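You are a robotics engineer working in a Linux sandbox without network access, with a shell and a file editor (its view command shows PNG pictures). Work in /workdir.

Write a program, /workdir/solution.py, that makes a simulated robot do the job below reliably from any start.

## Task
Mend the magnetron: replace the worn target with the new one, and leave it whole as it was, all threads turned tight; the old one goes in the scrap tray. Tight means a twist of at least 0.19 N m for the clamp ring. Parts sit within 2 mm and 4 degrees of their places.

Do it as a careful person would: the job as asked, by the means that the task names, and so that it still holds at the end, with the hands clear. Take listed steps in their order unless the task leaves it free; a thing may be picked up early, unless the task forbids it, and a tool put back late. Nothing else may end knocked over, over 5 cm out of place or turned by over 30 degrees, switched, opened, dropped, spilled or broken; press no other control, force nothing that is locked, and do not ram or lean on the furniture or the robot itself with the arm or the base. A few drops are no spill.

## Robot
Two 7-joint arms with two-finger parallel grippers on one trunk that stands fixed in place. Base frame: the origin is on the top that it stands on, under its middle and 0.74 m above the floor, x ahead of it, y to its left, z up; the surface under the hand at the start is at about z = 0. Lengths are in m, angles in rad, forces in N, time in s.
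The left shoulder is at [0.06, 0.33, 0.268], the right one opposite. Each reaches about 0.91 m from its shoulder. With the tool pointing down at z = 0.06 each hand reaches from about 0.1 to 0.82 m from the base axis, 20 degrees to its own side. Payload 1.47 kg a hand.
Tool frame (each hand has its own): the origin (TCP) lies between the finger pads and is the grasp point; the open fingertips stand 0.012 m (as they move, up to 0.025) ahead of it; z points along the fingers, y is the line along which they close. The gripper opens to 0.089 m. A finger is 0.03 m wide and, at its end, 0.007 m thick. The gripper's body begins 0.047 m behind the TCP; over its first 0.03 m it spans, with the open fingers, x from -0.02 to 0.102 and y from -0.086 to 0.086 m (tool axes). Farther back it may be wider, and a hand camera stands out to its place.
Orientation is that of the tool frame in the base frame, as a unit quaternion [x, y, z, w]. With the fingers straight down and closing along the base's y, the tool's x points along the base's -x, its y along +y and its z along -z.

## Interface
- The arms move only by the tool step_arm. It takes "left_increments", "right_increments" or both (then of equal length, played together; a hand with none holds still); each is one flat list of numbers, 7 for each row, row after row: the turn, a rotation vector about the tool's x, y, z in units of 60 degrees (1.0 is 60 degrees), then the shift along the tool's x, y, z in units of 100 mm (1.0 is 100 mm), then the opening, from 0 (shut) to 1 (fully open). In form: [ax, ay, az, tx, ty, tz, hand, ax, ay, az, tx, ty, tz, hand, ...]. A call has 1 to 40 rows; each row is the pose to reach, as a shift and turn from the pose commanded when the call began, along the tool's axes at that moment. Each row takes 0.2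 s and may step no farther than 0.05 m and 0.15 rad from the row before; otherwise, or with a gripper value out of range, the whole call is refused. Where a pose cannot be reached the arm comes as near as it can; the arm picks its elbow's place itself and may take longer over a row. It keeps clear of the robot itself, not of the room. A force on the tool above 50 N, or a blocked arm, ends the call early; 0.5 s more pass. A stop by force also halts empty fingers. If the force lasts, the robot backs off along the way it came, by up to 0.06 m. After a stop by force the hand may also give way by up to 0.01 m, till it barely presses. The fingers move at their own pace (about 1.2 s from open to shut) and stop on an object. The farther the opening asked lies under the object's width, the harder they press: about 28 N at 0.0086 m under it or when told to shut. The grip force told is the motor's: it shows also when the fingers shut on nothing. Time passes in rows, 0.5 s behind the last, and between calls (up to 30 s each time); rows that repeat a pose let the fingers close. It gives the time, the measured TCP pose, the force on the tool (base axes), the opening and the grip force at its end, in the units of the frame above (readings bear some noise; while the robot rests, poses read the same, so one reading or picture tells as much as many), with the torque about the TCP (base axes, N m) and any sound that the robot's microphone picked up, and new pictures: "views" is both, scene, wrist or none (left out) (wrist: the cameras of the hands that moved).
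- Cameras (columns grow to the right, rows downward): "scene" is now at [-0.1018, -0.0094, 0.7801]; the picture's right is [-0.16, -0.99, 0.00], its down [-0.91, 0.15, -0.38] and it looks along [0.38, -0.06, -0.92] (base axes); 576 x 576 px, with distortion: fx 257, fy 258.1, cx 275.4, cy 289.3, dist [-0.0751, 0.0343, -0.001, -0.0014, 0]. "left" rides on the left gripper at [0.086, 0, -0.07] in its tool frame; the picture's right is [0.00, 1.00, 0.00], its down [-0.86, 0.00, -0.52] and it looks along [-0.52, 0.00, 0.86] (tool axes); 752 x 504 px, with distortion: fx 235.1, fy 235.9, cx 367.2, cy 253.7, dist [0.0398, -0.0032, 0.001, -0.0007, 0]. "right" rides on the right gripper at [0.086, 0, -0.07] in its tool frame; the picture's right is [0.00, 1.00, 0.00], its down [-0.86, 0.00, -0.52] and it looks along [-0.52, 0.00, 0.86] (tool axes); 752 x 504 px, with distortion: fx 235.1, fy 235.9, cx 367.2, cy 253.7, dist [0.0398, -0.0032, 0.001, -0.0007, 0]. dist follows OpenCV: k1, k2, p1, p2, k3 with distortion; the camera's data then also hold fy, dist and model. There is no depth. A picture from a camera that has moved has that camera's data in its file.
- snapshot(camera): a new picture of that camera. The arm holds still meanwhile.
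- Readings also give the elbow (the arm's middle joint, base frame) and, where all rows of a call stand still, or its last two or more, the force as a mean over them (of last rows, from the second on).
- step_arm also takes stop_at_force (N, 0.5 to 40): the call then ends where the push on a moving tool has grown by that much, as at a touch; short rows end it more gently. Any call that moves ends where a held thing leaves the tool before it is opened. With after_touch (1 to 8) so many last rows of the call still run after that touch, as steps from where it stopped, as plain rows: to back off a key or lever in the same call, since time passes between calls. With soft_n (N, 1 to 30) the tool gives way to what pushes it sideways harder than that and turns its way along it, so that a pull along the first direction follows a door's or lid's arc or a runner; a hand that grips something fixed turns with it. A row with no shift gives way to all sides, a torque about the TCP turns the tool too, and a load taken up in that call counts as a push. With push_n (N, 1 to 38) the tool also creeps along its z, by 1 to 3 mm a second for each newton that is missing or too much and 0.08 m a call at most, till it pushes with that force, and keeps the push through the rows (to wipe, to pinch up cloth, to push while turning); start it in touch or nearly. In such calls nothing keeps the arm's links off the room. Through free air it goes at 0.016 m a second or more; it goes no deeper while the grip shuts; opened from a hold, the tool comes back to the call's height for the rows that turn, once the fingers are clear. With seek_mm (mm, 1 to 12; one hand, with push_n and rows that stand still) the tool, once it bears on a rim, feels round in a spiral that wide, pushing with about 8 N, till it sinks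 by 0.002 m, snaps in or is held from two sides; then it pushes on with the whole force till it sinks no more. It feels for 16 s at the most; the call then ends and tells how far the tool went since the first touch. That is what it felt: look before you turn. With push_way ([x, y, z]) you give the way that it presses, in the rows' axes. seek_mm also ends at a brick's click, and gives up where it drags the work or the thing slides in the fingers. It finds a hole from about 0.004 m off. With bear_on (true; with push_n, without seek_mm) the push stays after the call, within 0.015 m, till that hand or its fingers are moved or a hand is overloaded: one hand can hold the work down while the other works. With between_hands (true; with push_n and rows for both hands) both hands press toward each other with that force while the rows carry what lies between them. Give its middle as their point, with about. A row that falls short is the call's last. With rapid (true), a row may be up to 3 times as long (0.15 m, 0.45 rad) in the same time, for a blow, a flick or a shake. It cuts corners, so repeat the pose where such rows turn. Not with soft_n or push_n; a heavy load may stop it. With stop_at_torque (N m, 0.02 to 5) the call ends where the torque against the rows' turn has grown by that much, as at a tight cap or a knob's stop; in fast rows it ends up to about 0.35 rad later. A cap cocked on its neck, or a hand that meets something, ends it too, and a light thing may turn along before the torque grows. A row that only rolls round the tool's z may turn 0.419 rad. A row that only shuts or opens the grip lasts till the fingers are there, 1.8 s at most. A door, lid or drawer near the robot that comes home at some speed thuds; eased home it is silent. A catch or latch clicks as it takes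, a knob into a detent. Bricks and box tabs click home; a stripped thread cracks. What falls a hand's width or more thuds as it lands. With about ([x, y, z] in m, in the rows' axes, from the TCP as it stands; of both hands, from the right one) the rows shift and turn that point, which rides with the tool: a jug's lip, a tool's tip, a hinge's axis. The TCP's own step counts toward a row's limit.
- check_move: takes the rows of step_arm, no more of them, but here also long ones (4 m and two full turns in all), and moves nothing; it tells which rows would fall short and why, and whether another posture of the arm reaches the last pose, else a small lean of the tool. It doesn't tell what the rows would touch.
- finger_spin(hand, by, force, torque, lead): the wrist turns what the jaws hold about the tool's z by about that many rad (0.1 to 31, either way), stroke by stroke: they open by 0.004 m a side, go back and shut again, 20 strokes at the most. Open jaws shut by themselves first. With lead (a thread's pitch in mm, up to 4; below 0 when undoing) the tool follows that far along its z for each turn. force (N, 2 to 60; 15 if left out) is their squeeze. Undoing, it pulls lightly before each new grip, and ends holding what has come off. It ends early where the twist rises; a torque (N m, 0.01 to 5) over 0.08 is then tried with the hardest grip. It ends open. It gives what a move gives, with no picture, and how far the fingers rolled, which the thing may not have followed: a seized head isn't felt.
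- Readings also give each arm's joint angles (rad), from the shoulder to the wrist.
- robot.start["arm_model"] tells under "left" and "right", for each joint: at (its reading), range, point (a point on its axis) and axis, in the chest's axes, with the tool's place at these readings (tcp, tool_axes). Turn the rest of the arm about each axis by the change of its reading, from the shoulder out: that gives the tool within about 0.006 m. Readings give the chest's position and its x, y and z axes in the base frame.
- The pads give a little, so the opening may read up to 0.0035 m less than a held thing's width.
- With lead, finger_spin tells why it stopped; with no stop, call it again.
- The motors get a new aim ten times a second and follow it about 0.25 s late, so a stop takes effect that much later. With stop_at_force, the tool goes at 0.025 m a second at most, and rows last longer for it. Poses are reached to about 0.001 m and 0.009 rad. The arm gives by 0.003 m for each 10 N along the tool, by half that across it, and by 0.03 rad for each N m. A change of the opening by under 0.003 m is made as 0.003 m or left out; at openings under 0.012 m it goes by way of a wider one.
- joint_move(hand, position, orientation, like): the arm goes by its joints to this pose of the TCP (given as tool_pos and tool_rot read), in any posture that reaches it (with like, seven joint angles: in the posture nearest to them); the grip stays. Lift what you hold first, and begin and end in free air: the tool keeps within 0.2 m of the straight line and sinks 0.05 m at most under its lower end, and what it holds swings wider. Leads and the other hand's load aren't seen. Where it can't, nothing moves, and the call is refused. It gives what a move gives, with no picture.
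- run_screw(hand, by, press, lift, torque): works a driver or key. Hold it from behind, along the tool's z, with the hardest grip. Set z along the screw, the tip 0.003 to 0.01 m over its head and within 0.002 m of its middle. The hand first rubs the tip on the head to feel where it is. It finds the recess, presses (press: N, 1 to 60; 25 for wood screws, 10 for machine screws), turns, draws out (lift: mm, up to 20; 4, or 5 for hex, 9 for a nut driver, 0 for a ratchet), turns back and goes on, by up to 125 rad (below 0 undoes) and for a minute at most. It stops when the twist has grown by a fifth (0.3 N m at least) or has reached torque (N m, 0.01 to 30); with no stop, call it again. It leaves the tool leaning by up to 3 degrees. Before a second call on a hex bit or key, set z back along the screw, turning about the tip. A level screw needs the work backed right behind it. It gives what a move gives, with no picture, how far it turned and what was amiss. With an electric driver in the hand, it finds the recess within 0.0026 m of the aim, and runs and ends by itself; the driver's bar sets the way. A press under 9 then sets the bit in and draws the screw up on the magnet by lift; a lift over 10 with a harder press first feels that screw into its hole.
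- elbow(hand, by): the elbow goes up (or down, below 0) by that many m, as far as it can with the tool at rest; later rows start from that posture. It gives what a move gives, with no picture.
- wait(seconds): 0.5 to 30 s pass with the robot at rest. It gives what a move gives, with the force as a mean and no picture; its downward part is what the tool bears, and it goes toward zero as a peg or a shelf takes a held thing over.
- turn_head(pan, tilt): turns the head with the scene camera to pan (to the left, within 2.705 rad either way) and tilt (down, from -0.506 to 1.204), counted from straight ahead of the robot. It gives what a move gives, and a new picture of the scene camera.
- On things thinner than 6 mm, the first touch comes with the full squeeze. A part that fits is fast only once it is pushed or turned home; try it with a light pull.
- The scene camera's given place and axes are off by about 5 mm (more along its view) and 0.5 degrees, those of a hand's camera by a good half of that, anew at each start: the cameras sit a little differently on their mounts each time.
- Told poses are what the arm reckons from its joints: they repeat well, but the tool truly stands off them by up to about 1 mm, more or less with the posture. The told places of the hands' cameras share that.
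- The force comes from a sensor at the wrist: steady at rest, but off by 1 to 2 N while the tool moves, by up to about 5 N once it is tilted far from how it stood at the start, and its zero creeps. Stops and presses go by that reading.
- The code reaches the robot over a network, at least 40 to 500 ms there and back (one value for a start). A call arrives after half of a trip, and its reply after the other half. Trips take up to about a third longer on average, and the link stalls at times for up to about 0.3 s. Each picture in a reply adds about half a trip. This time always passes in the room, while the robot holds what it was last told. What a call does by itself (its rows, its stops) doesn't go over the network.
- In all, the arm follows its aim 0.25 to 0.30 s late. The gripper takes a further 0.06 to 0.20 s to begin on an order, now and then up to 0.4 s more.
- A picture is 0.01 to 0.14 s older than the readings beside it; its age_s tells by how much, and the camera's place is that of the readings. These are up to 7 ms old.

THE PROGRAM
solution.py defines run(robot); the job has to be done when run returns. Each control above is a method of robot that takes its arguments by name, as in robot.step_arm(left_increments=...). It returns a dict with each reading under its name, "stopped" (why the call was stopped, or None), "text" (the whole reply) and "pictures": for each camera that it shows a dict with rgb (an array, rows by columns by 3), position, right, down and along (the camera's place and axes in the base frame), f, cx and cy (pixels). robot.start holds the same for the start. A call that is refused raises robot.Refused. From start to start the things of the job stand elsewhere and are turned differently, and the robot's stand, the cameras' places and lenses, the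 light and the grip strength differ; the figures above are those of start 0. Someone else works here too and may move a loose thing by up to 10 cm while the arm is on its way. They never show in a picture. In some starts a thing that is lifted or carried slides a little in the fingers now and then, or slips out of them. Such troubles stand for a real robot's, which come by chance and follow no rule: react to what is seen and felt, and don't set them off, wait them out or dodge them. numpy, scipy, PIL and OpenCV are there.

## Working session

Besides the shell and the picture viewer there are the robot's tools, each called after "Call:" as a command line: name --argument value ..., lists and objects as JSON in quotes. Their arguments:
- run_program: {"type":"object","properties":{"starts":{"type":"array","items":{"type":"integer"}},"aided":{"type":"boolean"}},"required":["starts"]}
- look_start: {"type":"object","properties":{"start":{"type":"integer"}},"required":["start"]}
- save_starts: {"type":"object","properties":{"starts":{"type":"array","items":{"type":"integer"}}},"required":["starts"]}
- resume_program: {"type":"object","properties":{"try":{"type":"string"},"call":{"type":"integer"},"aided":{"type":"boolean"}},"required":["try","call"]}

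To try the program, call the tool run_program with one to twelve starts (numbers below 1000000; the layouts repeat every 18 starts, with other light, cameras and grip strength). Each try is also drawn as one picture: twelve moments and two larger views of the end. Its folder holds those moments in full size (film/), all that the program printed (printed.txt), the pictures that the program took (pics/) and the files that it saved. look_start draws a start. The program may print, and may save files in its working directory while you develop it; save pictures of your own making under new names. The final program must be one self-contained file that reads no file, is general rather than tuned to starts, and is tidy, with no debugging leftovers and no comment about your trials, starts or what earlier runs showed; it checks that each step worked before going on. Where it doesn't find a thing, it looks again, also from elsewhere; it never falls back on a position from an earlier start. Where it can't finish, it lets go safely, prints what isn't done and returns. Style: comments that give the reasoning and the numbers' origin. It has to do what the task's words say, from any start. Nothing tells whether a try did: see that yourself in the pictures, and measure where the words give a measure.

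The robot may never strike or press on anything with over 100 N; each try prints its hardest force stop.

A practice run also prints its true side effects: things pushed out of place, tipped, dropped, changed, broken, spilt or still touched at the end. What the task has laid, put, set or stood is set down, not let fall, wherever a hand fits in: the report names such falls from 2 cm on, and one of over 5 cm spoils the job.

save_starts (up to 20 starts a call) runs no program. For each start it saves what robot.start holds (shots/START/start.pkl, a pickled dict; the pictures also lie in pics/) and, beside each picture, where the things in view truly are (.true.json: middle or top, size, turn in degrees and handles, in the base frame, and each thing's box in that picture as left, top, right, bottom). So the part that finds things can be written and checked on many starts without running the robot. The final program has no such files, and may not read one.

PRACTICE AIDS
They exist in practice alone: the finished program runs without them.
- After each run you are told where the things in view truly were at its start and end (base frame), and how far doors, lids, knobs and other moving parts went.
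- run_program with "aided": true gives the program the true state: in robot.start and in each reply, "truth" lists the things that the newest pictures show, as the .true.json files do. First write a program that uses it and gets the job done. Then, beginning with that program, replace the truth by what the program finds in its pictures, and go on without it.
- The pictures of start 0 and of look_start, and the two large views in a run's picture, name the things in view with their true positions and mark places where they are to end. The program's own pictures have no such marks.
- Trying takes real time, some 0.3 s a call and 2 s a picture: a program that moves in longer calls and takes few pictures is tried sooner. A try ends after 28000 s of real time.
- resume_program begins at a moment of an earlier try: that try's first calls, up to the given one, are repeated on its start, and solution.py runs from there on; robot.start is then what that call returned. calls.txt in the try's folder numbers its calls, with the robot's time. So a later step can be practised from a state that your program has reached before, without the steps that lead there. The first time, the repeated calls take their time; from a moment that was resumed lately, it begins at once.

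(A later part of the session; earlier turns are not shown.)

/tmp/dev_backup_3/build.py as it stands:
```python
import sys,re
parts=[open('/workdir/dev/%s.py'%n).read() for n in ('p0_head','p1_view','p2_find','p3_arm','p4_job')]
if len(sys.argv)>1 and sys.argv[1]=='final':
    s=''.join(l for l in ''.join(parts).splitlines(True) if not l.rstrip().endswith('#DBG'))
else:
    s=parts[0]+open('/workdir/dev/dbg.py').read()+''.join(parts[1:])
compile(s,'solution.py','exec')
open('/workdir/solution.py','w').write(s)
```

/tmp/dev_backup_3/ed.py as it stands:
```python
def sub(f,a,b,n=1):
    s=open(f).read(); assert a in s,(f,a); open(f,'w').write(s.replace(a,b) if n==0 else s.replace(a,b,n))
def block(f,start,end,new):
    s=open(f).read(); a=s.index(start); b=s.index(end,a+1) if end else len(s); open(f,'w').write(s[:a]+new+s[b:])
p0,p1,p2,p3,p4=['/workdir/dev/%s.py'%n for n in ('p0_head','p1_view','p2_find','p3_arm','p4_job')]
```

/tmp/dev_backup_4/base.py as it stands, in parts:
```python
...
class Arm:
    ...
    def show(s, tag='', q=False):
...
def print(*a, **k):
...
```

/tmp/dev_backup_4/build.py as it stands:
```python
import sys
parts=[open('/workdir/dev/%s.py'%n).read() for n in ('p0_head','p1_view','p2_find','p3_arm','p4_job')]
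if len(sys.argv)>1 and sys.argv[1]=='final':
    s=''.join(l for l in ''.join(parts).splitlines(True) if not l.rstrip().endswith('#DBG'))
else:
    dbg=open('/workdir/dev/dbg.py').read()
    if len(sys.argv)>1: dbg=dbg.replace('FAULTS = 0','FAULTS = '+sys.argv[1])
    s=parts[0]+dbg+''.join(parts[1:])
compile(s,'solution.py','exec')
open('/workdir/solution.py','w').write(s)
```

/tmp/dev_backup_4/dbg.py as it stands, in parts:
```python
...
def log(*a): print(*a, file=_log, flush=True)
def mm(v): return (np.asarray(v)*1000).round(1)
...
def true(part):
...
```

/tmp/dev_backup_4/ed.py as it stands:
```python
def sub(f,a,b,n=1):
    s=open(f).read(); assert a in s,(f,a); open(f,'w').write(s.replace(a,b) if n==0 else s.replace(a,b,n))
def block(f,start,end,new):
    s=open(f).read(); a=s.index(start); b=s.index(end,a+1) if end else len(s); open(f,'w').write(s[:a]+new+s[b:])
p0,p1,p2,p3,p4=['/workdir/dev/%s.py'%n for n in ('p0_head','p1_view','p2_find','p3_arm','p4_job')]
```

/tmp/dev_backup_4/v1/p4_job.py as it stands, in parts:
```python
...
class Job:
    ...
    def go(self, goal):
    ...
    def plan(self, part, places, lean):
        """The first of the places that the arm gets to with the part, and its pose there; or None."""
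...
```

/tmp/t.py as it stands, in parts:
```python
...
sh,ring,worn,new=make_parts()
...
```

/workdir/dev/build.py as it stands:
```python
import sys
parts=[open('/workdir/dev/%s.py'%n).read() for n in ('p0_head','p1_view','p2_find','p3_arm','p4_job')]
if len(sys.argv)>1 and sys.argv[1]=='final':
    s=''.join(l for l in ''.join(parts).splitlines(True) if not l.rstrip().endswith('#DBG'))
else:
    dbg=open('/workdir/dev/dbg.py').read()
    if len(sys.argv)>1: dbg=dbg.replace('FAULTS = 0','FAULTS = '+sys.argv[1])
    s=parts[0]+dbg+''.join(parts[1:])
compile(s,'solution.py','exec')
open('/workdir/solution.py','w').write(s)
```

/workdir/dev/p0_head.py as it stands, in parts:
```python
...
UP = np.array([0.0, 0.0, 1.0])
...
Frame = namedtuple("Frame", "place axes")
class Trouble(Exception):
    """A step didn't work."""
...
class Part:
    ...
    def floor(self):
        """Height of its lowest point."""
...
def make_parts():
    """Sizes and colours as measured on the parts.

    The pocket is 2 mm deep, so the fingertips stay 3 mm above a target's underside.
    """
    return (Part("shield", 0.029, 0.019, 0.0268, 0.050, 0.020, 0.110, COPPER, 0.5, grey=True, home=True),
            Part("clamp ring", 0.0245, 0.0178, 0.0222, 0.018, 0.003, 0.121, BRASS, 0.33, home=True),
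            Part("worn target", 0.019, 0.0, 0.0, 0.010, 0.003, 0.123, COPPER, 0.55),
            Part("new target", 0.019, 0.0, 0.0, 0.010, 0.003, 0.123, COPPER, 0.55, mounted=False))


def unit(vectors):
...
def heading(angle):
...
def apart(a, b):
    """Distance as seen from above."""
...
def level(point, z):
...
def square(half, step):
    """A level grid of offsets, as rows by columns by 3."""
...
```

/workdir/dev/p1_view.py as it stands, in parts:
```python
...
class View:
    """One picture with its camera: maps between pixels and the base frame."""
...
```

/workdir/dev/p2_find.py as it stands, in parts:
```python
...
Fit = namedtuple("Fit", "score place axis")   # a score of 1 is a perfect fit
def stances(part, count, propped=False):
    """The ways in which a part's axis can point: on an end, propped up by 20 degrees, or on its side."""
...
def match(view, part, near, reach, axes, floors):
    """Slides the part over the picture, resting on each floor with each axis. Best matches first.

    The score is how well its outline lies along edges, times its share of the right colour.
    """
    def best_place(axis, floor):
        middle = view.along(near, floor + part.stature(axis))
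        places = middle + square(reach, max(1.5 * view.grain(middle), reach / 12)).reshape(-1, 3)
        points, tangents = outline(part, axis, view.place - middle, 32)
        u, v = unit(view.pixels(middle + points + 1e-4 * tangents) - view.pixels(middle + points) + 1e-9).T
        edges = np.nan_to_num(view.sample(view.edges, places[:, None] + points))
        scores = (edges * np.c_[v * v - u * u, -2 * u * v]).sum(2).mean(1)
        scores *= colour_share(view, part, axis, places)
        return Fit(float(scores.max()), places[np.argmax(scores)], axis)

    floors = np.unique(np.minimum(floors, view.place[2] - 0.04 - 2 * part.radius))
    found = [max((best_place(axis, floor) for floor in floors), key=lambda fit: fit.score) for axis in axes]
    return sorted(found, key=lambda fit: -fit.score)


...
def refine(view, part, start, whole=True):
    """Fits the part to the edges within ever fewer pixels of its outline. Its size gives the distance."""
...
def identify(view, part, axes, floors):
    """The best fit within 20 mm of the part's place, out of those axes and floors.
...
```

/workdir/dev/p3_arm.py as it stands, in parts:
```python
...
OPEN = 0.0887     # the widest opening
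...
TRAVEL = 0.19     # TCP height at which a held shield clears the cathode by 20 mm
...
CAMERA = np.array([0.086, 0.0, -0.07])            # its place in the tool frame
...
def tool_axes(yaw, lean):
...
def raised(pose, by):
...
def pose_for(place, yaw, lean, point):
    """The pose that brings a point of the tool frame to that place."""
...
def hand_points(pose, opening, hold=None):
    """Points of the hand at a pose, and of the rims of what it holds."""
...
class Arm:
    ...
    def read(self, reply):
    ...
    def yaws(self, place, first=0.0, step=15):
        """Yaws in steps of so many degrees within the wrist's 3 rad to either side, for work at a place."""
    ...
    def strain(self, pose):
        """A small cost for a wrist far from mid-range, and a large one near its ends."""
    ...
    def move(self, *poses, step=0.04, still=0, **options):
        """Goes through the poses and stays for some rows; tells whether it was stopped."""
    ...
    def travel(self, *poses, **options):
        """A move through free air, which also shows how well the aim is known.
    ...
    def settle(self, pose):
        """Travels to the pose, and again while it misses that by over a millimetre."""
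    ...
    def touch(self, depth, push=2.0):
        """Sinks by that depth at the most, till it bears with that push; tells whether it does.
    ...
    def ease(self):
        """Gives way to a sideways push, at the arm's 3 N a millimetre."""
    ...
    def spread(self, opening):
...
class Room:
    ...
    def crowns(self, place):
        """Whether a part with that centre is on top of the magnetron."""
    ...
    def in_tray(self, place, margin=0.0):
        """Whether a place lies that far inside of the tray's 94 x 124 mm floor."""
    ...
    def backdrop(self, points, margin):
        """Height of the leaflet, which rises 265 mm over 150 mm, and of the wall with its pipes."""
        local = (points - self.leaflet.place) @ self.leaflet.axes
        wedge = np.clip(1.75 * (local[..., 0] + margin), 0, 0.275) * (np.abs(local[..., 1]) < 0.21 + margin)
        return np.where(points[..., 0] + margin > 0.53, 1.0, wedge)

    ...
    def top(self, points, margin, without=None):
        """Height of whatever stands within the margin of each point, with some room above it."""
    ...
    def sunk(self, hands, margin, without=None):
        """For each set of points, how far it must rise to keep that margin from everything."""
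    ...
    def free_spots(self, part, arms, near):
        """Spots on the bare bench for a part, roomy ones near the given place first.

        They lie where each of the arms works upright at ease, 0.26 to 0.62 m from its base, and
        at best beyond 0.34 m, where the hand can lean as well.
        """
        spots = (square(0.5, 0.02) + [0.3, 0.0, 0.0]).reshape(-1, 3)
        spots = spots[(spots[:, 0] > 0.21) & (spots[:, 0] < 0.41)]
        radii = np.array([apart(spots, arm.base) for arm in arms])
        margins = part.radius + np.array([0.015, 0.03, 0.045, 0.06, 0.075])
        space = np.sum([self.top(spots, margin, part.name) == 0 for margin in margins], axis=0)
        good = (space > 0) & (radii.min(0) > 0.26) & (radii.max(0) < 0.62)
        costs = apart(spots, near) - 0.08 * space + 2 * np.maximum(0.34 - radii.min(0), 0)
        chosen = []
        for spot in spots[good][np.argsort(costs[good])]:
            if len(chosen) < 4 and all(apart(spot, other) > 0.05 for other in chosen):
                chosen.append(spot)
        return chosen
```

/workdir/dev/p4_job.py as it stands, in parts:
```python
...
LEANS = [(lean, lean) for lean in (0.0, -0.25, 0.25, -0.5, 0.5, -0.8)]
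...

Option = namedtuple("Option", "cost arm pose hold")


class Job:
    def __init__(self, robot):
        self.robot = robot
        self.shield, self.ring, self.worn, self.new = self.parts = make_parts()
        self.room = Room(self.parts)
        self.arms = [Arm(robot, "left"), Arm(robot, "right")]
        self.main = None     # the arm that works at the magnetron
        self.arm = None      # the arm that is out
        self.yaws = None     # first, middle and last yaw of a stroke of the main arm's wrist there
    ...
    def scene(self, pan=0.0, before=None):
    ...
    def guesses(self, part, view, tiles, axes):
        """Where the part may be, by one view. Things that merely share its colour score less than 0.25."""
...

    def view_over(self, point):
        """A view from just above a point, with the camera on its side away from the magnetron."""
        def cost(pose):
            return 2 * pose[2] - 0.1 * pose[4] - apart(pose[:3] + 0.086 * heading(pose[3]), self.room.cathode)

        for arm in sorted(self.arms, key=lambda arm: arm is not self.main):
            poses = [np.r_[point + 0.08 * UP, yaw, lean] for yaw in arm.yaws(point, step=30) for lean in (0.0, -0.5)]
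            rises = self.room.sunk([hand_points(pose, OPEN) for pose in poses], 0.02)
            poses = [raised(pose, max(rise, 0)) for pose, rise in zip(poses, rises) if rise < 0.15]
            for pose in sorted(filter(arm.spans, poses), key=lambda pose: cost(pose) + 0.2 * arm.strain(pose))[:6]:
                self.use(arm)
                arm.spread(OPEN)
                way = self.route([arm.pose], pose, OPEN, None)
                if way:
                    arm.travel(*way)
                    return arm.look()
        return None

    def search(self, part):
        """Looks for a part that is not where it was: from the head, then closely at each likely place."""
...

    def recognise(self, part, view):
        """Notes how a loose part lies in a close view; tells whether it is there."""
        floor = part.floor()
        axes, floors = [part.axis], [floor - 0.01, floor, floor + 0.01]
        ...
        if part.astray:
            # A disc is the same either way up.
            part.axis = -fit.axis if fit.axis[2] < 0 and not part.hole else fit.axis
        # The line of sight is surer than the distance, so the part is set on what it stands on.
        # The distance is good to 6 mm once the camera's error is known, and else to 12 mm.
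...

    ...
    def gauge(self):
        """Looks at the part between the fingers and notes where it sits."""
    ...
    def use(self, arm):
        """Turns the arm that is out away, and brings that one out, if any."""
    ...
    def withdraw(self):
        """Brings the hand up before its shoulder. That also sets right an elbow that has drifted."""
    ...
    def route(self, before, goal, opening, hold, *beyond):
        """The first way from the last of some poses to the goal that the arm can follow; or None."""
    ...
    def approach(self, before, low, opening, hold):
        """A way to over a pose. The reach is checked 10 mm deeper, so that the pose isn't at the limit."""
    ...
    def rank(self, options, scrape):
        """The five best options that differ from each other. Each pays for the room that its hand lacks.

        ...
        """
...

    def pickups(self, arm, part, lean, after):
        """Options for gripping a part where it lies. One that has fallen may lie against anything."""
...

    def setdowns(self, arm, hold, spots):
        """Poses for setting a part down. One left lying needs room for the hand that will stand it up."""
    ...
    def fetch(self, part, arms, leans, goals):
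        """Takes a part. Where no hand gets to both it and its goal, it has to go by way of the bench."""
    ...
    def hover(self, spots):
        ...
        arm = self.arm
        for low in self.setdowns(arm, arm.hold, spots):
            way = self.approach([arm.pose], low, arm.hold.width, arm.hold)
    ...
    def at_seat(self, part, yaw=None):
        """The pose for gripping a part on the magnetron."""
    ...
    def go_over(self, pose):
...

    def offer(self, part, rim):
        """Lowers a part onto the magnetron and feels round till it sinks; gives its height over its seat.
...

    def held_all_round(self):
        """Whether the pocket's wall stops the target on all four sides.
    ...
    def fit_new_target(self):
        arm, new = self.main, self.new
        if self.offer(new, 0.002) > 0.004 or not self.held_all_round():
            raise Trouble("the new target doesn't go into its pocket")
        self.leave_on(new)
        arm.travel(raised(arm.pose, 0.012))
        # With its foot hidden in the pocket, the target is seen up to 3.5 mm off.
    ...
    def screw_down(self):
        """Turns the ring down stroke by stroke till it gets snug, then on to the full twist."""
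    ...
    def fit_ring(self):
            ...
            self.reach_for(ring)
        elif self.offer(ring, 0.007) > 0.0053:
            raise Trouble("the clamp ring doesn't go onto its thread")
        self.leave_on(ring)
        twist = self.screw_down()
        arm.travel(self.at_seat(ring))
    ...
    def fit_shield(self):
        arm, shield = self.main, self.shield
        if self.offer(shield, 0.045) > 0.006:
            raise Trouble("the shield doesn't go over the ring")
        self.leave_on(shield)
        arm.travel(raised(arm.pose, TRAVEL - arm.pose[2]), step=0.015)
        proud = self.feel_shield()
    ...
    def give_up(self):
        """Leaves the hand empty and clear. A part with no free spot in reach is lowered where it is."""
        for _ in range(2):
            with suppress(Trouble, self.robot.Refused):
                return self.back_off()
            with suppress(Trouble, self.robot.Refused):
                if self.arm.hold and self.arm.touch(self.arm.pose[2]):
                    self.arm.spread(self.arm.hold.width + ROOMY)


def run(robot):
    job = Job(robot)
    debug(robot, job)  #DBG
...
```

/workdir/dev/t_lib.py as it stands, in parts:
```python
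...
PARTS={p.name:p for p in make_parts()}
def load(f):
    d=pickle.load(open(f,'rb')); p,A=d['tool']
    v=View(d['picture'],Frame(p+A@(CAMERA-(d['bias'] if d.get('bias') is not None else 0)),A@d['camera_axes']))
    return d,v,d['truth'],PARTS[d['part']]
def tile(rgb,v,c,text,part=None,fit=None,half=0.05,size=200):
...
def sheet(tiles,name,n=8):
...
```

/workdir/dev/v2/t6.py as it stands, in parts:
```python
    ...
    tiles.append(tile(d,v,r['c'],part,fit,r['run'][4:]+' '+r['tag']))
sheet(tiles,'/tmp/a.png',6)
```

```bash
cd /workdir; grep -h -A8 "offered at" runs/02[1-3]*/log.txt | grep "offered\|seek_mm\|gap\|sought" | sed 's/TRUE.*//; s/ *#[0-9]* t=\([0-9.]*\).*HELD \([a-z ]*\).*went since the first touch/\2 went/; s/ *#[0-9]* t=.*HELD/HELD/' | cut -c1-150 | paste - - - - | awk '{$1=$1};1' | cut -c1-220
```

```text
offered at [ 0.7 -0.4 2.8] new target went: [0.0014, -0.0023, -0.0018] stopped in row 4 (right hand): it sank and bears again, or is held from two sides; the commanded pose is sought [ 2. -2.5 0.9] gap [ 2.2 -2.5 1.3]
offered at [ 0.2 -0.3 3.2] clamp ring went: [0.0006, 0.0, -0.0002] sought [ 0.8 -0.3 2.7] gap [ 0.5 -0.1 3. ]
offered at [ 1. -0.2 9.5] shield went: [0.0, -0.0014, -0.0068] stopped in row 4 (right hand): it sank and bears again, or is held from two sides; the commanded pose is now the sought [ 1. -1.8 2.8] gap [ 1.2 -1. 2.6]
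offered at [-0.1 -0.2 -0.9] new target went: [0.0002, -0.0001, 0.0001] sought [ 0.1 -0.4 -0.8] gap [-0.2 -0.5 -1.7]
offered at [-0.5 -0.7 2.8] clamp ring went: [0.0, -0.0004, -0.0001] sought [-0.5 -1.1 2.7] gap [-0.4 -0.8 2.8]
offered at [-0.4 -0.6 2.9] clamp ring went: [0.0003, -0.0006, -0.0006] stopped in row 4 (left hand): it sank and bears again, or is held from two sides; the commanded pose is n sought [-0.1 -1.2 2.4] gap [-0.4 -0.9 2.9]
offered at [0.7 0.6 9.5] shield went: [0.0008, 0.0011, -0.0063] stopped in row 4 (left hand): it sank and bears again, or is held from two sides; the commanded pose is now th sought [1.6 1.8 3.2] gap [1.3 1.1 3.3]
offered at [ 0.2 -0.2 -1.4] new target went: [0.0004, 0.0015, -0.0001] stopped in row 4 (left hand): it sank and bears again, or is held from two sides; the commanded pose is no sought [ 0.5 1.2 -1.5] gap [ 0.4 1.1 -1. ]
offered at [-0.5 -0.5 2. ] clamp ring went: [0.0004, 0.0001, 0.0002] sought [-0.1 -0.5 2.1] gap [-0.5 -0.7 1.6]
offered at [0.7 0.5 6.3] shield went: [0.0007, 0.001, -0.001] sought [1.4 1.5 1.9] gap [0.9 0.8 1.9]
offered at [ 0.6 0.2 -0.7] new target went: [-0.0001, 0.0011, 0.0002] stopped in row 4 (left hand): it sank and bears again, or is held from two sides; the commanded pose is no sought [ 0.3 1.3 -0.6] gap [-0.2 0.4 -1.4]
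offered at [ 0.3 0.2 -0.8] new target went: [0.0007, 0.0003, -0.0001] stopped in row 4 (left hand): it sank and bears again, or is held from two sides; the commanded pose is no sought [ 0.7 0.5 -0.9] gap [ 0.3 -0.1 -1.3]
offered at [-0.2 -0.1 2.7] clamp ring went: [0.0, 0.0001, -0.0003] stopped in row 4 (left hand): it sank and bears again, or is held from two sides; the commanded pose is now t sought [-0.1 -0. 2.4] gap [-0.3 -0.3 2.4]
offered at [ 0.5 0.3 10.6] shield went: [0.0005, 0.001, -0.007] stopped in row 4 (left hand): it sank and bears again, or is held from two sides; the commanded pose is now the sought [1.1 1.1 2.9] gap [1.5 1. 3.3]
offered at [-0.2 0.4 -1.9] new target went: [0.0002, -0.0011, -0.0002] stopped in row 4 (right hand): it sank and bears again, or is held from two sides; the commanded pose is sought [ 0.3 -0.8 -2.2] [0.4 0.8 0.6] gap [ 
offered at [-0.4 0.1 2.6] clamp ring went: [0.0, 0.0, 0.0] stopped in row 4 (right hand): it sank and bears again, or is held from two sides; the commanded pose is now the mea sought [-0.4 0.1 2.6] [0.6 0.5 0.5] gap [-0.
offered at [ 1.2 -0.3 3.1] shield went: [-0.0002, -0.0014, -0.0005] stopped in row 4 (right hand): it sank and bears again, or is held from two sides; the commanded pose is now sought [ 0.6 -1.7 2.7] [ 1.4 -0.1 -1. ] gap
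offered at [ 0.4 0.3 -1. ] new target went: [-0.0001, -0.0007, 0.0001] stopped in row 4 (right hand): it sank and bears again, or is held from two sides; the commanded pose is sought [ 0.1 -0.7 -1.1] [0.5 0.7 0. ] gap [ 
offered at [-0.3 0.5 2.7] clamp ring went: [-0.0002, 0.0002, -0.0001] stopped in row 4 (right hand): it sank and bears again, or is held from two sides; the commanded pose is sought [-0.4 0.7 2.6] [0.4 1.3 0.3] gap [-0.6
offered at [ 0.8 -0.4 3.1] shield went: [0.0004, -0.0013, -0.0005] sought [ 1.2 -1.9 2.5] [2.2 1.2 2.6] gap [ 1.9 -2.4 2.8]
offered at [ 0.3 0.1 -0.2] new target went: [-0.0001, 0.001, 0.0] stopped in row 4 (left hand): it sank and bears again, or is held from two sides; the commanded pose is now th sought [ 0.1 0.9 -0.2] [ 0.5 -1. 0.9] gap [
offered at [-0.3 -0.4 3.1] clamp ring went: [0.0004, -0.0003, -0.0002] stopped in row 4 (left hand): it sank and bears again, or is held from two sides; the commanded pose is n sought [ 0.1 -0.7 2.9] [-0.1 0.6 1. ] gap [
offered at [1.2 0.4 4.8] shield went: [0.0005, 0.002, -0.0006] sought [1.4 2.3 2.8] [-2. -1.5 3.4] gap [1.9 2. 3. ]
offered at [ 0.3 0.1 -0.4] new target went: [-0.0006, 0.0005, 0.0001] stopped in row 4 (left hand): it sank and bears again, or is held from two sides; the commanded pose is no sought [-0.2 0.6 -0.4] [ 0.7 -0.8 0.3] gap 
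offered at [-0.5 -0.2 2.8] clamp ring went: [0.0002, 0.0004, -0.0001] sought [-0.3 0.2 2.6] [0.8 0.1 3. ] gap [-0.8 -0.5 2.2]
offered at [ 0.9 0.6 10.2] shield went: [0.0006, 0.0017, -0.0072] stopped in row 4 (left hand): it sank and bears again, or is held from two sides; the commanded pose is now th sought [1.3 2.3 2.6] [ 1.6 -0.5 -2.8] gap [
offered at [ 0.5 -0.7 1.6] new target went: [-0.0015, -0.0017, 0.002] sought [-1.1 -2.2 3.2] [-0.5 1. -0.7] gap [-1.2 -2. 3.2]
offered at [ 0.8 -0.5 1.8] new target went: [0.0006, -0.0012, -0.001] sought [ 1.5 -1.6 0.6] [-1.6 1. 6. ] gap [ 1.4 -1.4 0. ]
offered at [-0.1 0. 3. ] clamp ring went: [-0.0002, 0.0002, -0.001] sought [-0.4 0.4 2.1] [ 1.8 -1.2 4. ] offered at [ 0.5 -0.2 18.2]
shield went: [0.0009, -0.002, -0.0155] stopped in row 4 (right hand): it sank and bears again, or is held from two sides; the commanded pose is now t sought [ 1.9 -2.4 2.5] [-0.1 0.9 -1.2] gap [ 1.4 -1.3 2.8] offered at 
new target went: [0.0002, -0.001, -0.0006] sought [ 0.4 -1.4 -0.8] [ 2.6 -0.1 5.2] gap [ 0.2 -0.9 -1.2] offered at [ 0.2 -0.3 0. ]
new target went: [0.0003, -0.0021, 0.0006] sought [ 0.4 -1.5 -0.4] [-0.5 2.5 2.9] gap [ 0.3 -1.2 -0.5] offered at [-0.6 0.4 2.4]
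clamp ring went: [0.0, -0.0005, -0.0002] sought [-0.2 -0.2 2.1] [-1.4 0.2 5.4] gap [ 0.1 -0.2 2.5] offered at [ 0.8 -0.1 9.8]
shield went: [0.0005, -0.0024, -0.0039] stopped in row 4 (right hand): it sank and bears again, or is held from two sides; the commanded pose is now sought [ 1.5 -2.6 2.3] [-0.2 2. -1.5] gap [ 2.2 -2.5 2.8] offered at [0
new target went: [0.0007, 0.0015, -0.0013] stopped in row 4 (left hand): it sank and bears again, or is held from two sides; the commanded pose is no sought [1.4 1.9 0.1] [ 0.7 -0.8 0.4] gap [ 1.1 1.5 -0.1] offered at [ 
clamp ring went: [0.0001, 0.0001, -0.0002] stopped in row 4 (left hand): it sank and bears again, or is held from two sides; the commanded pose is no sought [ 0.2 -0.2 3.1] [ 1.3 -0.1 0.4] gap [-0. -0.3 2.9] offered at [
shield went: [0.0012, 0.0004, -0.0064] stopped in row 4 (left hand): it sank and bears again, or is held from two sides; the commanded pose is now th sought [1.8 0.7 3. ] [ 0.2 0.4 -1.9] gap [1.4 0.4 2.7]
```

```bash
cd /workdir; cat > /tmp/t2.py <<'E'
import re,glob,numpy as np,collections
np.set_printoptions(precision=2,suppress=True)
num=r'[-\d.e]+'
def vec(s): return np.array([float(x) for x in re.findall(num,s)])
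res=collections.defaultdict(list)
for f in sorted(glob.glob('runs/02[1-9]*/log.txt')+glob.glob('runs/0[3-9]*/log.txt')):
    off=None; yaw=None; L=open(f).read().split('\n')
    for i,l in enumerate(L):
        m=re.search(r' yaw (-?\d+) tilt \[',l)
        if m: yaw=np.radians(int(m.group(1)))
        if l.startswith('axis by touch'):
            c=vec(l.split(']')[0].split('[')[1]); off=c-[150,round(c[1],-2),0]
        m=re.match(r'   measure (\D+) ([\d.]+) \[(.*?)\] \[.*?\] TRUE@0 \[(.*?)\]',l)
        if m and off is not None:
            e=vec(m.group(3))-vec(m.group(4))*1000-off
            x=np.array([np.cos(yaw),np.sin(yaw)]); y=np.array([np.sin(yaw),-np.cos(yaw)])
            kind='bias' if L[i+1].startswith('bias') else ('gap' if 'gap' in L[i+2] else 'held') if 'hold' in L[i+1] else 'seat'
            res[m.group(1),kind].append([e[:2]@x,e[:2]@y,e[2]])
for k in sorted(res): a=np.array(res[k]); print(k,len(a),a.mean(0),a.std(0))
for k in (('new target','held'),('shield','held'),('clamp ring','held')): print(k); print(np.array(res[k]).T)
E
python3 /tmp/t2.py; grep -h "^bias" runs/02[1-3]*/log.txt | paste - - | head -20
```

```text
('clamp ring', 'bias') 14 [-2.12 -0.05 -1.37] [0.31 0.18 0.18]
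('clamp ring', 'gap') 12 [-0.49  0.06 -0.39] [0.45 0.25 0.4 ]
('clamp ring', 'held') 12 [-0.48  0.01 -0.66] [0.33 0.32 0.44]
('clamp ring', 'seat') 11 [0.28 0.01 0.19] [0.34 0.11 0.31]
('new target', 'gap') 14 [ 0.99 -0.03 -0.64] [0.91 0.33 0.81]
('new target', 'held') 14 [ 0.85  0.18 -0.17] [0.76 0.3  0.75]
('new target', 'seat') 13 [2.7  0.04 0.79] [0.44 0.35 0.62]
('shield', 'bias') 16 [ 0.   -0.42  0.64] [3.2  1.12 3.79]
('shield', 'gap') 10 [2.31 0.08 1.69] [0.71 0.35 0.33]
('shield', 'held') 11 [2.24 0.04 1.32] [0.44 0.27 0.4 ]
('shield', 'seat') 1 [ 3.74 -0.56  2.3 ] [0. 0. 0.]
('new target', 'held')
[[ 2.97  0.49  0.35  0.64  1.06 -0.07 -0.14  0.85  0.71  1.06  1.34  0.85
   0.21  1.56]
 [ 0.57  0.07  0.07  0.07  0.49 -0.35  0.57 -0.14 -0.   -0.21  0.21  0.71
   0.21  0.28]
 [ 1.   -0.2  -1.   -0.5  -0.1  -1.6  -0.5  -0.4  -0.3   1.2   1.   -0.4
  -0.5  -0.1 ]]
('shield', 'held')
[[ 1.98  1.98  2.19  1.41  1.91  2.33  2.76  1.98  2.83  2.97  2.26]
 [-0.28  0.42  0.35 -0.   -0.21 -0.07 -0.07 -0.42  0.42  0.14  0.14]
 [ 1.    1.9   0.7   1.6   1.7   1.4   1.1   0.9   1.4   0.9   1.9 ]]
('clamp ring', 'held')
[[ 0.07 -1.2  -0.49 -0.49 -0.64 -0.42 -0.85 -0.71 -0.42 -0.07 -0.28 -0.28]
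 [ 0.35  0.35  0.21 -0.49 -0.07 -0.   -0.14  0.14 -0.42  0.49  0.14 -0.42]
 [-0.3  -1.1  -0.2  -1.5  -0.6  -1.   -0.8  -0.5  -0.3  -0.6  -1.1   0.1 ]]
bias shield [-2.9  3.2  6.8]	bias clamp ring [-5.1  3.4  8.7]
bias shield [-6.  -1.2  5.5]	bias clamp ring [-8.7 -1.7  7. ]
bias shield [-5.4 -0.2  0.7]	bias clamp ring [-7.6 -0.   1.9]
bias shield [ 1.6 -1.5  0.4]	bias clamp ring [-0.5 -1.7  1.8]
bias shield [ 4.1 -0.4 -5.5]	bias clamp ring [ 2.  -0.6 -4.2]
bias shield [-1.1 -0.1  1.7]	bias clamp ring [-2.7 -0.1  2.9]
bias shield [ 0.5 -1.1 -1.3]	bias clamp ring [-1.4 -0.9 -0. ]
bias shield [-2.6 -2.2  2.6]	bias clamp ring [-4.  -2.4  4. ]
bias shield [ 0.6  0.1 -0.1]	bias clamp ring [-1.5  0.1  1.4]
bias shield [ 2.  -0.7 -1.2]	bias shield [ 4.1 -0.7 -5.5]
bias clamp ring [ 2.2 -0.5 -4.2]	bias shield [-0.9 -0.   1.4]
bias shield [-1.5 -0.8 -1.9]	bias clamp ring [-4.  -1.1 -0.3]
bias shield [-0.2  0.1 -6.7]	bias clamp ring [-2.6  0.2 -5.5]
bias shield [ 6.1 -0.5 -5.8]	bias clamp ring [ 3.9 -0.5 -4.5]
bias shield [ 1.6 -0.6 -1.3]	bias clamp ring [-0.6 -0.6  0.2]
```

```bash
cd /workdir; cat > /tmp/t3.py <<'E'
exec(open('/workdir/dev/t_lib.py').read())
import collections
np.set_printoptions(precision=2,suppress=True)
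num=r'[-\d.e]+'
def vec(s): return np.array([float(x) for x in re.findall(num,s)])
data=[]
for r in sorted(glob.glob('runs/02[1-3]*')):
    L=open(r+'/log.txt').read().split('\n'); off=None; n=None; rows=[]
    for i,l in enumerate(L):
        m=re.match(r' +#(\d+)',l)
        if m: n=int(m.group(1))
        if l.startswith('axis by touch'):
            c=vec(l.split(']')[0].split('[')[1]); off=c-[150,round(c[1],-2),0]
        m=re.match(r'   measure (\D+) ([\d.]+) \[(.*?)\] \[.*?\] TRUE@0 \[(.*?)\]',l)
        if m and off is not None:
            kind='bias' if L[i+1].startswith('bias') else ('gap' if 'gap' in L[i+2] else 'held') if 'hold' in L[i+1] else 'seat'
            d=pickle.load(open(r+'/dump_%03d.pkl'%n,'rb')); p,A=d['tool']
            v=View(d['picture'],Frame(p+A@(CAMERA-d['bias'] if d['bias'] is not None else CAMERA),A@d['camera_axes']))
            b=d['bias'] if d['bias'] is not None else np.zeros(3)
            rows.append((m.group(1),kind,v,A,b,vec(m.group(3))/1000,(vec(m.group(4))*1000+off)/1000))
    data.append(rows)
def trial(name,**kw):
    res=collections.defaultdict(list)
    for rows in data:
        ref=[A.T@(pl-t)+b for n,k,v,A,b,pl,t in rows if n=='shield' and k=='bias'][0]
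        for n,k,v,A,b,pl,t in rows:
            if n!=name: continue
            part=replace(PARTS[n],**kw)
            f=refine(v,part,Fit(0,pl,UP),whole=part.grey); f=refine(v,part,f,whole=part.grey)
            res[k].append(np.r_[(A.T@(f.place-t)+b-ref)*1000,f.score])
    print(name,kw)
    for k in sorted(res): a=np.array(res[k]); print('   ',k,len(a),a.mean(0),a.std(0))
trial('shield')
for kw in (dict(),dict(radius=0.024,hole=0.0174),dict(radius=0.024,hole=0.0178),dict(radius=0.0245,hole=0.0174),dict(radius=0.024,hole=0.017),dict(radius=0.0237,hole=0.0174)): trial('clamp ring',**kw)
for kw in (dict(),dict(radius=0.0187)): trial('new target',**kw)
E
python3 /tmp/t3.py
```

```text
shield {}
    bias 16 [-0.01  0.   -0.01  0.81] [0.06 0.03 0.09 0.03]
    gap 10 [ 0.07  0.04 -0.29  0.59] [0.8  0.36 0.35 0.09]
    held 11 [ 0.11 -0.    0.1   0.66] [0.5  0.26 0.41 0.03]
    seat 1 [ 1.19 -0.29 -0.93  0.59] [0. 0. 0. 0.]
clamp ring {}
    bias 14 [-2.14 -0.03  1.4   0.92] [0.29 0.21 0.17 0.03]
    gap 12 [-2.73 -0.    1.84  0.7 ] [0.55 0.27 0.32 0.06]
    held 12 [-2.71 -0.06  2.11  0.71] [0.48 0.28 0.35 0.06]
    seat 11 [-1.88 -0.02  1.25  0.91] [0.37 0.19 0.36 0.04]
clamp ring {'radius': 0.024, 'hole': 0.0174}
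    bias 14 [-0.27 -0.03 -0.27  0.92] [0.34 0.19 0.17 0.04]
    gap 12 [-0.77 -0.01  0.12  0.68] [0.62 0.25 0.38 0.07]
    held 12 [-0.86 -0.04  0.46  0.71] [0.44 0.26 0.38 0.06]
    seat 11 [ 0.04 -0.01 -0.46  0.89] [0.38 0.17 0.3  0.06]
clamp ring {'radius': 0.024, 'hole': 0.0178}
    bias 14 [-1.08 -0.02  0.39  0.91] [0.29 0.18 0.16 0.03]
    gap 12 [-1.36  0.02  0.6   0.79] [0.59 0.29 0.23 0.04]
    held 12 [-1.44 -0.07  0.93  0.76] [0.44 0.25 0.44 0.06]
    seat 11 [-1.04 -0.01  0.42  0.93] [0.25 0.16 0.23 0.02]
clamp ring {'radius': 0.0245, 'hole': 0.0174}
    bias 14 [-1.82 -0.05  1.35  0.67] [0.71 0.25 0.6  0.08]
    gap 12 [-2.76  0.01  1.99  0.49] [0.73 0.3  0.59 0.09]
    held 12 [-3.02  0.    2.56  0.51] [0.67 0.34 0.5  0.09]
    seat 11 [-0.73 -0.13  0.42  0.67] [1.11 0.23 0.86 0.08]
clamp ring {'radius': 0.024, 'hole': 0.017}
    bias 14 [ 0.04 -0.04 -0.29  0.65] [0.68 0.25 0.57 0.07]
    gap 12 [-0.89  0.05  0.34  0.49] [0.78 0.31 0.56 0.08]
    held 12 [-1.13  0.01  0.89  0.5 ] [0.67 0.33 0.43 0.08]
    seat 11 [ 0.8  -0.13 -0.94  0.65] [0.97 0.25 0.8  0.09]
clamp ring {'radius': 0.0237, 'hole': 0.0174}
    bias 14 [ 0.41 -0.01 -0.92  0.93] [0.24 0.18 0.14 0.03]
    gap 12 [ 0.07  0.01 -0.66  0.78] [0.54 0.27 0.25 0.06]
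    held 12 [ 0.06 -0.06 -0.38  0.76] [0.42 0.24 0.36 0.05]
    seat 11 [ 0.45  0.   -0.88  0.93] [0.22 0.16 0.23 0.03]
new target {}
    gap 14 [-1.28 -0.06  2.11  0.95] [0.91 0.32 0.64 0.04]
    held 14 [-1.37  0.1   1.76  0.93] [0.66 0.41 0.48 0.04]
    seat 13 [ 0.52 -0.    0.61  1.  ] [0.46 0.39 0.58 0.01]
new target {'radius': 0.0187}
    gap 14 [ 0.14 -0.05  0.69  0.94] [0.92 0.31 0.64 0.05]
    held 14 [0.05 0.12 0.19 0.93] [0.71 0.4  0.54 0.05]
    seat 13 [ 1.95  0.02 -1.03  0.99] [0.42 0.39 0.54 0.01]
```

```bash
cd /workdir; cp -r dev /tmp/dev_backup_5; cat > /tmp/e.py <<'E'
exec(open('/workdir/dev/ed.py').read())
sub(p0,'''    """Sizes and colours as measured on the parts.

    The pocket''','''    """Sizes and colours as measured on the parts; radii are taken inside of the bevels, where edges show.

    The pocket''')
sub(p0,'0.0245, 0.0178, 0.0222','0.0239, 0.0175, 0.0220')
sub(p0,'target", 0.019,','target", 0.0187,',0)
sub(p3,'points[..., 0] + margin > 0.53','points[..., 0] + margin > 0.56')
block(p3,'        They lie where each of the arms','        radii =','''        They lie between the arms' bases, as the bench may end just beyond these. Each of the arms
        works upright at ease 0.26 to 0.62 m from its base, and can lean as well beyond 0.34 m.
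        """
        spots = (square(0.3, 0.02) + [0.3, 0.0, 0.0]).reshape(-1, 3)
        spots = spots[(spots[:, 0] > 0.21) & (spots[:, 0] < 0.41)]
''')
block(p4,'    def view_over','    def recognise','''    def view_over(self, part, point):
        """A view from as near above a point as the hand gets, with the least in its way; or None."""
        room, plans = self.room, []
        for arm in self.arms:
            poses = np.array([np.r_[point + 0.08 * UP + back * heading(yaw), yaw, lean]
                              for yaw in arm.yaws(point, step=30)
                              for back, lean in ((0.0, 0.0), (0.0, -0.5), (0.06, 0.0), (0.06, 0.4))])
            poses[:, 2] += np.maximum(room.sunk([hand_points(pose, OPEN) for pose in poses], 0.02), 0)
            options = []
            for pose in filter(arm.spans, poses[poses[:, 2] < point[2] + 0.25]):
                line = np.linspace(point, pose[:3] + tool_axes(*pose[3:]) @ CAMERA, 12)
                hidden = np.mean(room.top(line, 0.015, part.name) > line[:, 2])
                cost = 2 * np.abs(pose[:3] - point).sum() + 0.1 * abs(pose[4]) + hidden
                options.append(Option(cost + 0.2 * (arm.strain(pose) + (arm is not self.main)), arm, pose, None))
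            plans += distinct(options)
        for _, arm, pose, _ in sorted(plans, key=lambda plan: plan.cost):
            self.use(arm)
            arm.spread(OPEN)
            way = self.route([arm.pose], pose, OPEN, None)
            if way:
                with suppress(Short):
                    arm.travel(*way)
                return arm.look()
        return None

    def search(self, part):
        """Looks for a part that is not where it was: from the head, then closely at each likely place."""
        def misses(place):
            return np.sum(apart(place, part.misses) < 0.02)

        def promise(fit):
            # The bare cathode looks much like any of the parts, so it counts for half.
            return fit.score / (1 + room.crowns(fit.place) + 0.2 * misses(fit.place))

        room, seat = self.room, self.room.seat(part)
        tiles = room.tiles(0.0)
        if apart(part.place, seat) < 0.12 and part.place[2] > 0.1:
            # It may have fallen on the magnetron, and a ring may have knocked the target out of it.
            tiles = np.vstack([tiles, seat - part.height / 2 * UP, level(seat, 0.125)])
            self.new.home &= part is not self.ring
        part.mounted, part.home, part.astray = False, False, True
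        part.misses.append(part.place)
        stuck = misses(part.place) > 2
        if stuck and part is self.worn and room.in_tray(part.place, 0.01) and part.place[2] < 0.03:
            # It has fallen where it belongs, and too near to a wall for the fingers.
            part.home, part.lost, part.astray = True, False, False
            return
        vantages = [level(part.place, 0.12)] + [np.array([0.27, y, 0.12]) for y in (-0.45, -0.15, 0.15, 0.45)]
        vantages.sort(key=lambda vantage: apart(vantage, part.place))
        self.use(None)
        view, found, tried = self.scene(before=self.views[2]), [], []
        for look in range(15):
            found += self.guesses(part, view, tiles, stances(part, 16)) if view else []
            found = [fit for fit in found if all(apart(fit.place, place) > 0.015 for place in tried)]
            log("   guesses", [(mm(fit.place).tolist(), round(float(fit.score), 2), round(fit.axis[2])) for fit in sorted(found, key=lambda fit: -fit.score)[:6]], true(part))  #DBG
            # The part may be hidden, so every third look is a wide one from elsewhere. After vain
            # tries at one place, the wide ones come first.
            if vantages and (stuck or not found or look % 3 == 2):
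                view = self.view_over(part, vantages.pop(0))
            elif found:
                _, part.place, part.axis = max(found, key=promise)
                tried.append(part.place)
                view = self.view_over(part, part.place)
                if view and self.recognise(part, view):
                    break
            else:
                view = None
        else:
            raise Trouble("the %s is nowhere in sight" % part.name)
        part.lost = False
        # A ring at the start of its thread stands 4 mm high, and on the target 7 mm.
        if part.axis[2] > 0.99 and apart(part.place, seat) < 0.005 and -0.004 < part.place[2] - seat[2] < 0.01:
            part.place, part.axis, part.mounted, part.astray = seat, UP, True, False

''')
sub(p4,'''            # A disc is the same either way up.
            part.axis = -fit.axis if fit.axis[2] < 0 and not part.hole else fit.axis
''','''            # A disc is the same either way up, and a view from the side doesn't tell a ring's ends apart.
            end_on = abs(fit.axis @ unit(view.place - fit.place)) > 0.5
            known = fit.axis if part.hole and end_on else part.axis if part.hole else UP
            part.axis = fit.axis if fit.axis @ known >= 0 else -fit.axis
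''')
sub(p4,'''Option = namedtuple("Option", "cost arm pose hold")
''','''Option = namedtuple("Option", "cost arm pose hold")


def distinct(options):
    """The five cheapest options that differ from each other in yaw or place."""
    chosen = []
    for option in sorted(options, key=lambda option: option.cost):
        if all(abs(option.pose[3] - pose[3]) > 0.5 or apart(option.pose, pose) > 0.04 for _, _, pose, _ in chosen):
            chosen.append(option)
    return chosen[:5]
''')
sub(p4,'''"""The five best options that differ from each other. Each pays''','''"""The best few options. Each pays''')
block(p4,'        chosen = []\n        for k in np.argsort(costs)','    def pickups','''        return distinct(options[k]._replace(cost=costs[k]) for k in np.flatnonzero(sunk[0] < scrape + 0.001))

''')
block(p4,'        for low in self.setdowns(arm, arm.hold, spots):','    def put','''        for _ in range(2):
            for low in self.setdowns(arm, arm.hold, spots):
                way = self.approach([arm.pose], low, arm.hold.width, arm.hold)
                if way:
                    arm.travel(*way)
                    return low
            self.withdraw()
        raise Trouble("no place to set a part down is in reach")

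''')
block(p4,'    def offer','    def held_all_round','''    def offer(self, part, rim, sunk):
        """Lowers a part onto the magnetron, feels round till sunk(its height over its seat), and lets go.

        Off the axis it bears at the height "rim" over its seat.
        """
        arm, seat = self.main, self.room.seat(part)
        self.fetch(part, [arm], LEANS[:1], lambda *_: [raised(self.at_seat(part), rim)])
        self.go_over(self.at_seat(part))
        for _ in range(3):
            arm.move(raised(self.at_seat(part), rim + 0.014), step=0.01)
            self.gauge()
            low = pose_for(seat, self.yaws[1], 0.0, arm.hold.place)
            arm.settle(raised(low, rim + 0.004))
            arm.touch(rim + 0.008)
            log("   offered at", mm(arm.tool.place - low[:3]), true(part))  #DBG
            arm.move(arm.pose, still=3, push_n=5, seek_mm=3)
            arm.ease()
            log("   sought", mm(arm.tool.place - low[:3]), arm.force)  #DBG
            self.gauge()
            log("   gap", mm(arm.load() - seat))  #DBG
            if sunk(arm.load()[2] - seat[2]):
                part.place, part.axis, part.mounted = seat, UP, True
                return arm.spread(2 * part.radius + 0.014)
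        raise Trouble("the %s doesn't go into its place" % part.name)

''')
block(p4,'        if self.offer(new, 0.002) > 0.004','        arm.travel(raised(arm.pose, 0.012))','''        self.offer(new, 0.002, lambda height: height < 0.004 and self.held_all_round())
''')
block(p4,'        elif self.offer(ring, 0.007) > 0.0053','        twist = self.screw_down()','''        else:
            self.offer(ring, 0.007, lambda height: height < 0.0053)
''')
block(p4,'        if self.offer(shield, 0.045) > 0.006','        arm.travel(raised(arm.pose, TRAVEL','''        self.offer(shield, 0.045, lambda height: height < 0.006)
''')
sub(p2,'''    floors = np.unique(''','''    # No part can lie so high that it would touch the camera.
    floors = np.unique(''')
E
python3 /tmp/e.py; python3 dev/build.py; python3 dev/lint.py | head -40
```

```text
undefined []
unused []
self? []
long [149, 151, 158, 175, 178, 179, 414, 442, 514, 515, 764, 830, 918, 922, 940, 998, 1007, 1085, 1096, 1112, 1131, 1138, 1144, 1158, 1166, 1226, 1439]
```

```bash
cd /workdir; cat > /tmp/t4.py <<'E'
exec(open('/workdir/dev/t_lib.py').read())
tiles=[]
fs=sorted(glob.glob('runs/023_start28/dump_*.pkl'),key=lambda f:int(f.split('_')[-1][:-4]))[4:24]+sorted(glob.glob('runs/023_start18/dump_*.pkl'),key=lambda f:int(f.split('_')[-1][:-4]))[5:17]
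for f in fs:
    d,v,t,part=load(f)
    part=replace(part,place=d['place'],axis=d['axis'])
    fit=identify(v,part,[part.axis]+stances(part,24,propped=True),[part.floor(),0,0.012])
    tiles.append(tile(d['picture']['rgb'],v,t['centre'],'%s %.2f t%.0f/%s e%.0f'%(f.split('_')[-1][:-4],fit.score,np.degrees(np.arccos(fit.axis[2])),t['tilt'],1000*np.linalg.norm(fit.place-t['centre'])),part,fit,size=230))
sheet(tiles,'/tmp/a.png',8)
E
python3 /tmp/t4.py
```

```text
(no output)
```

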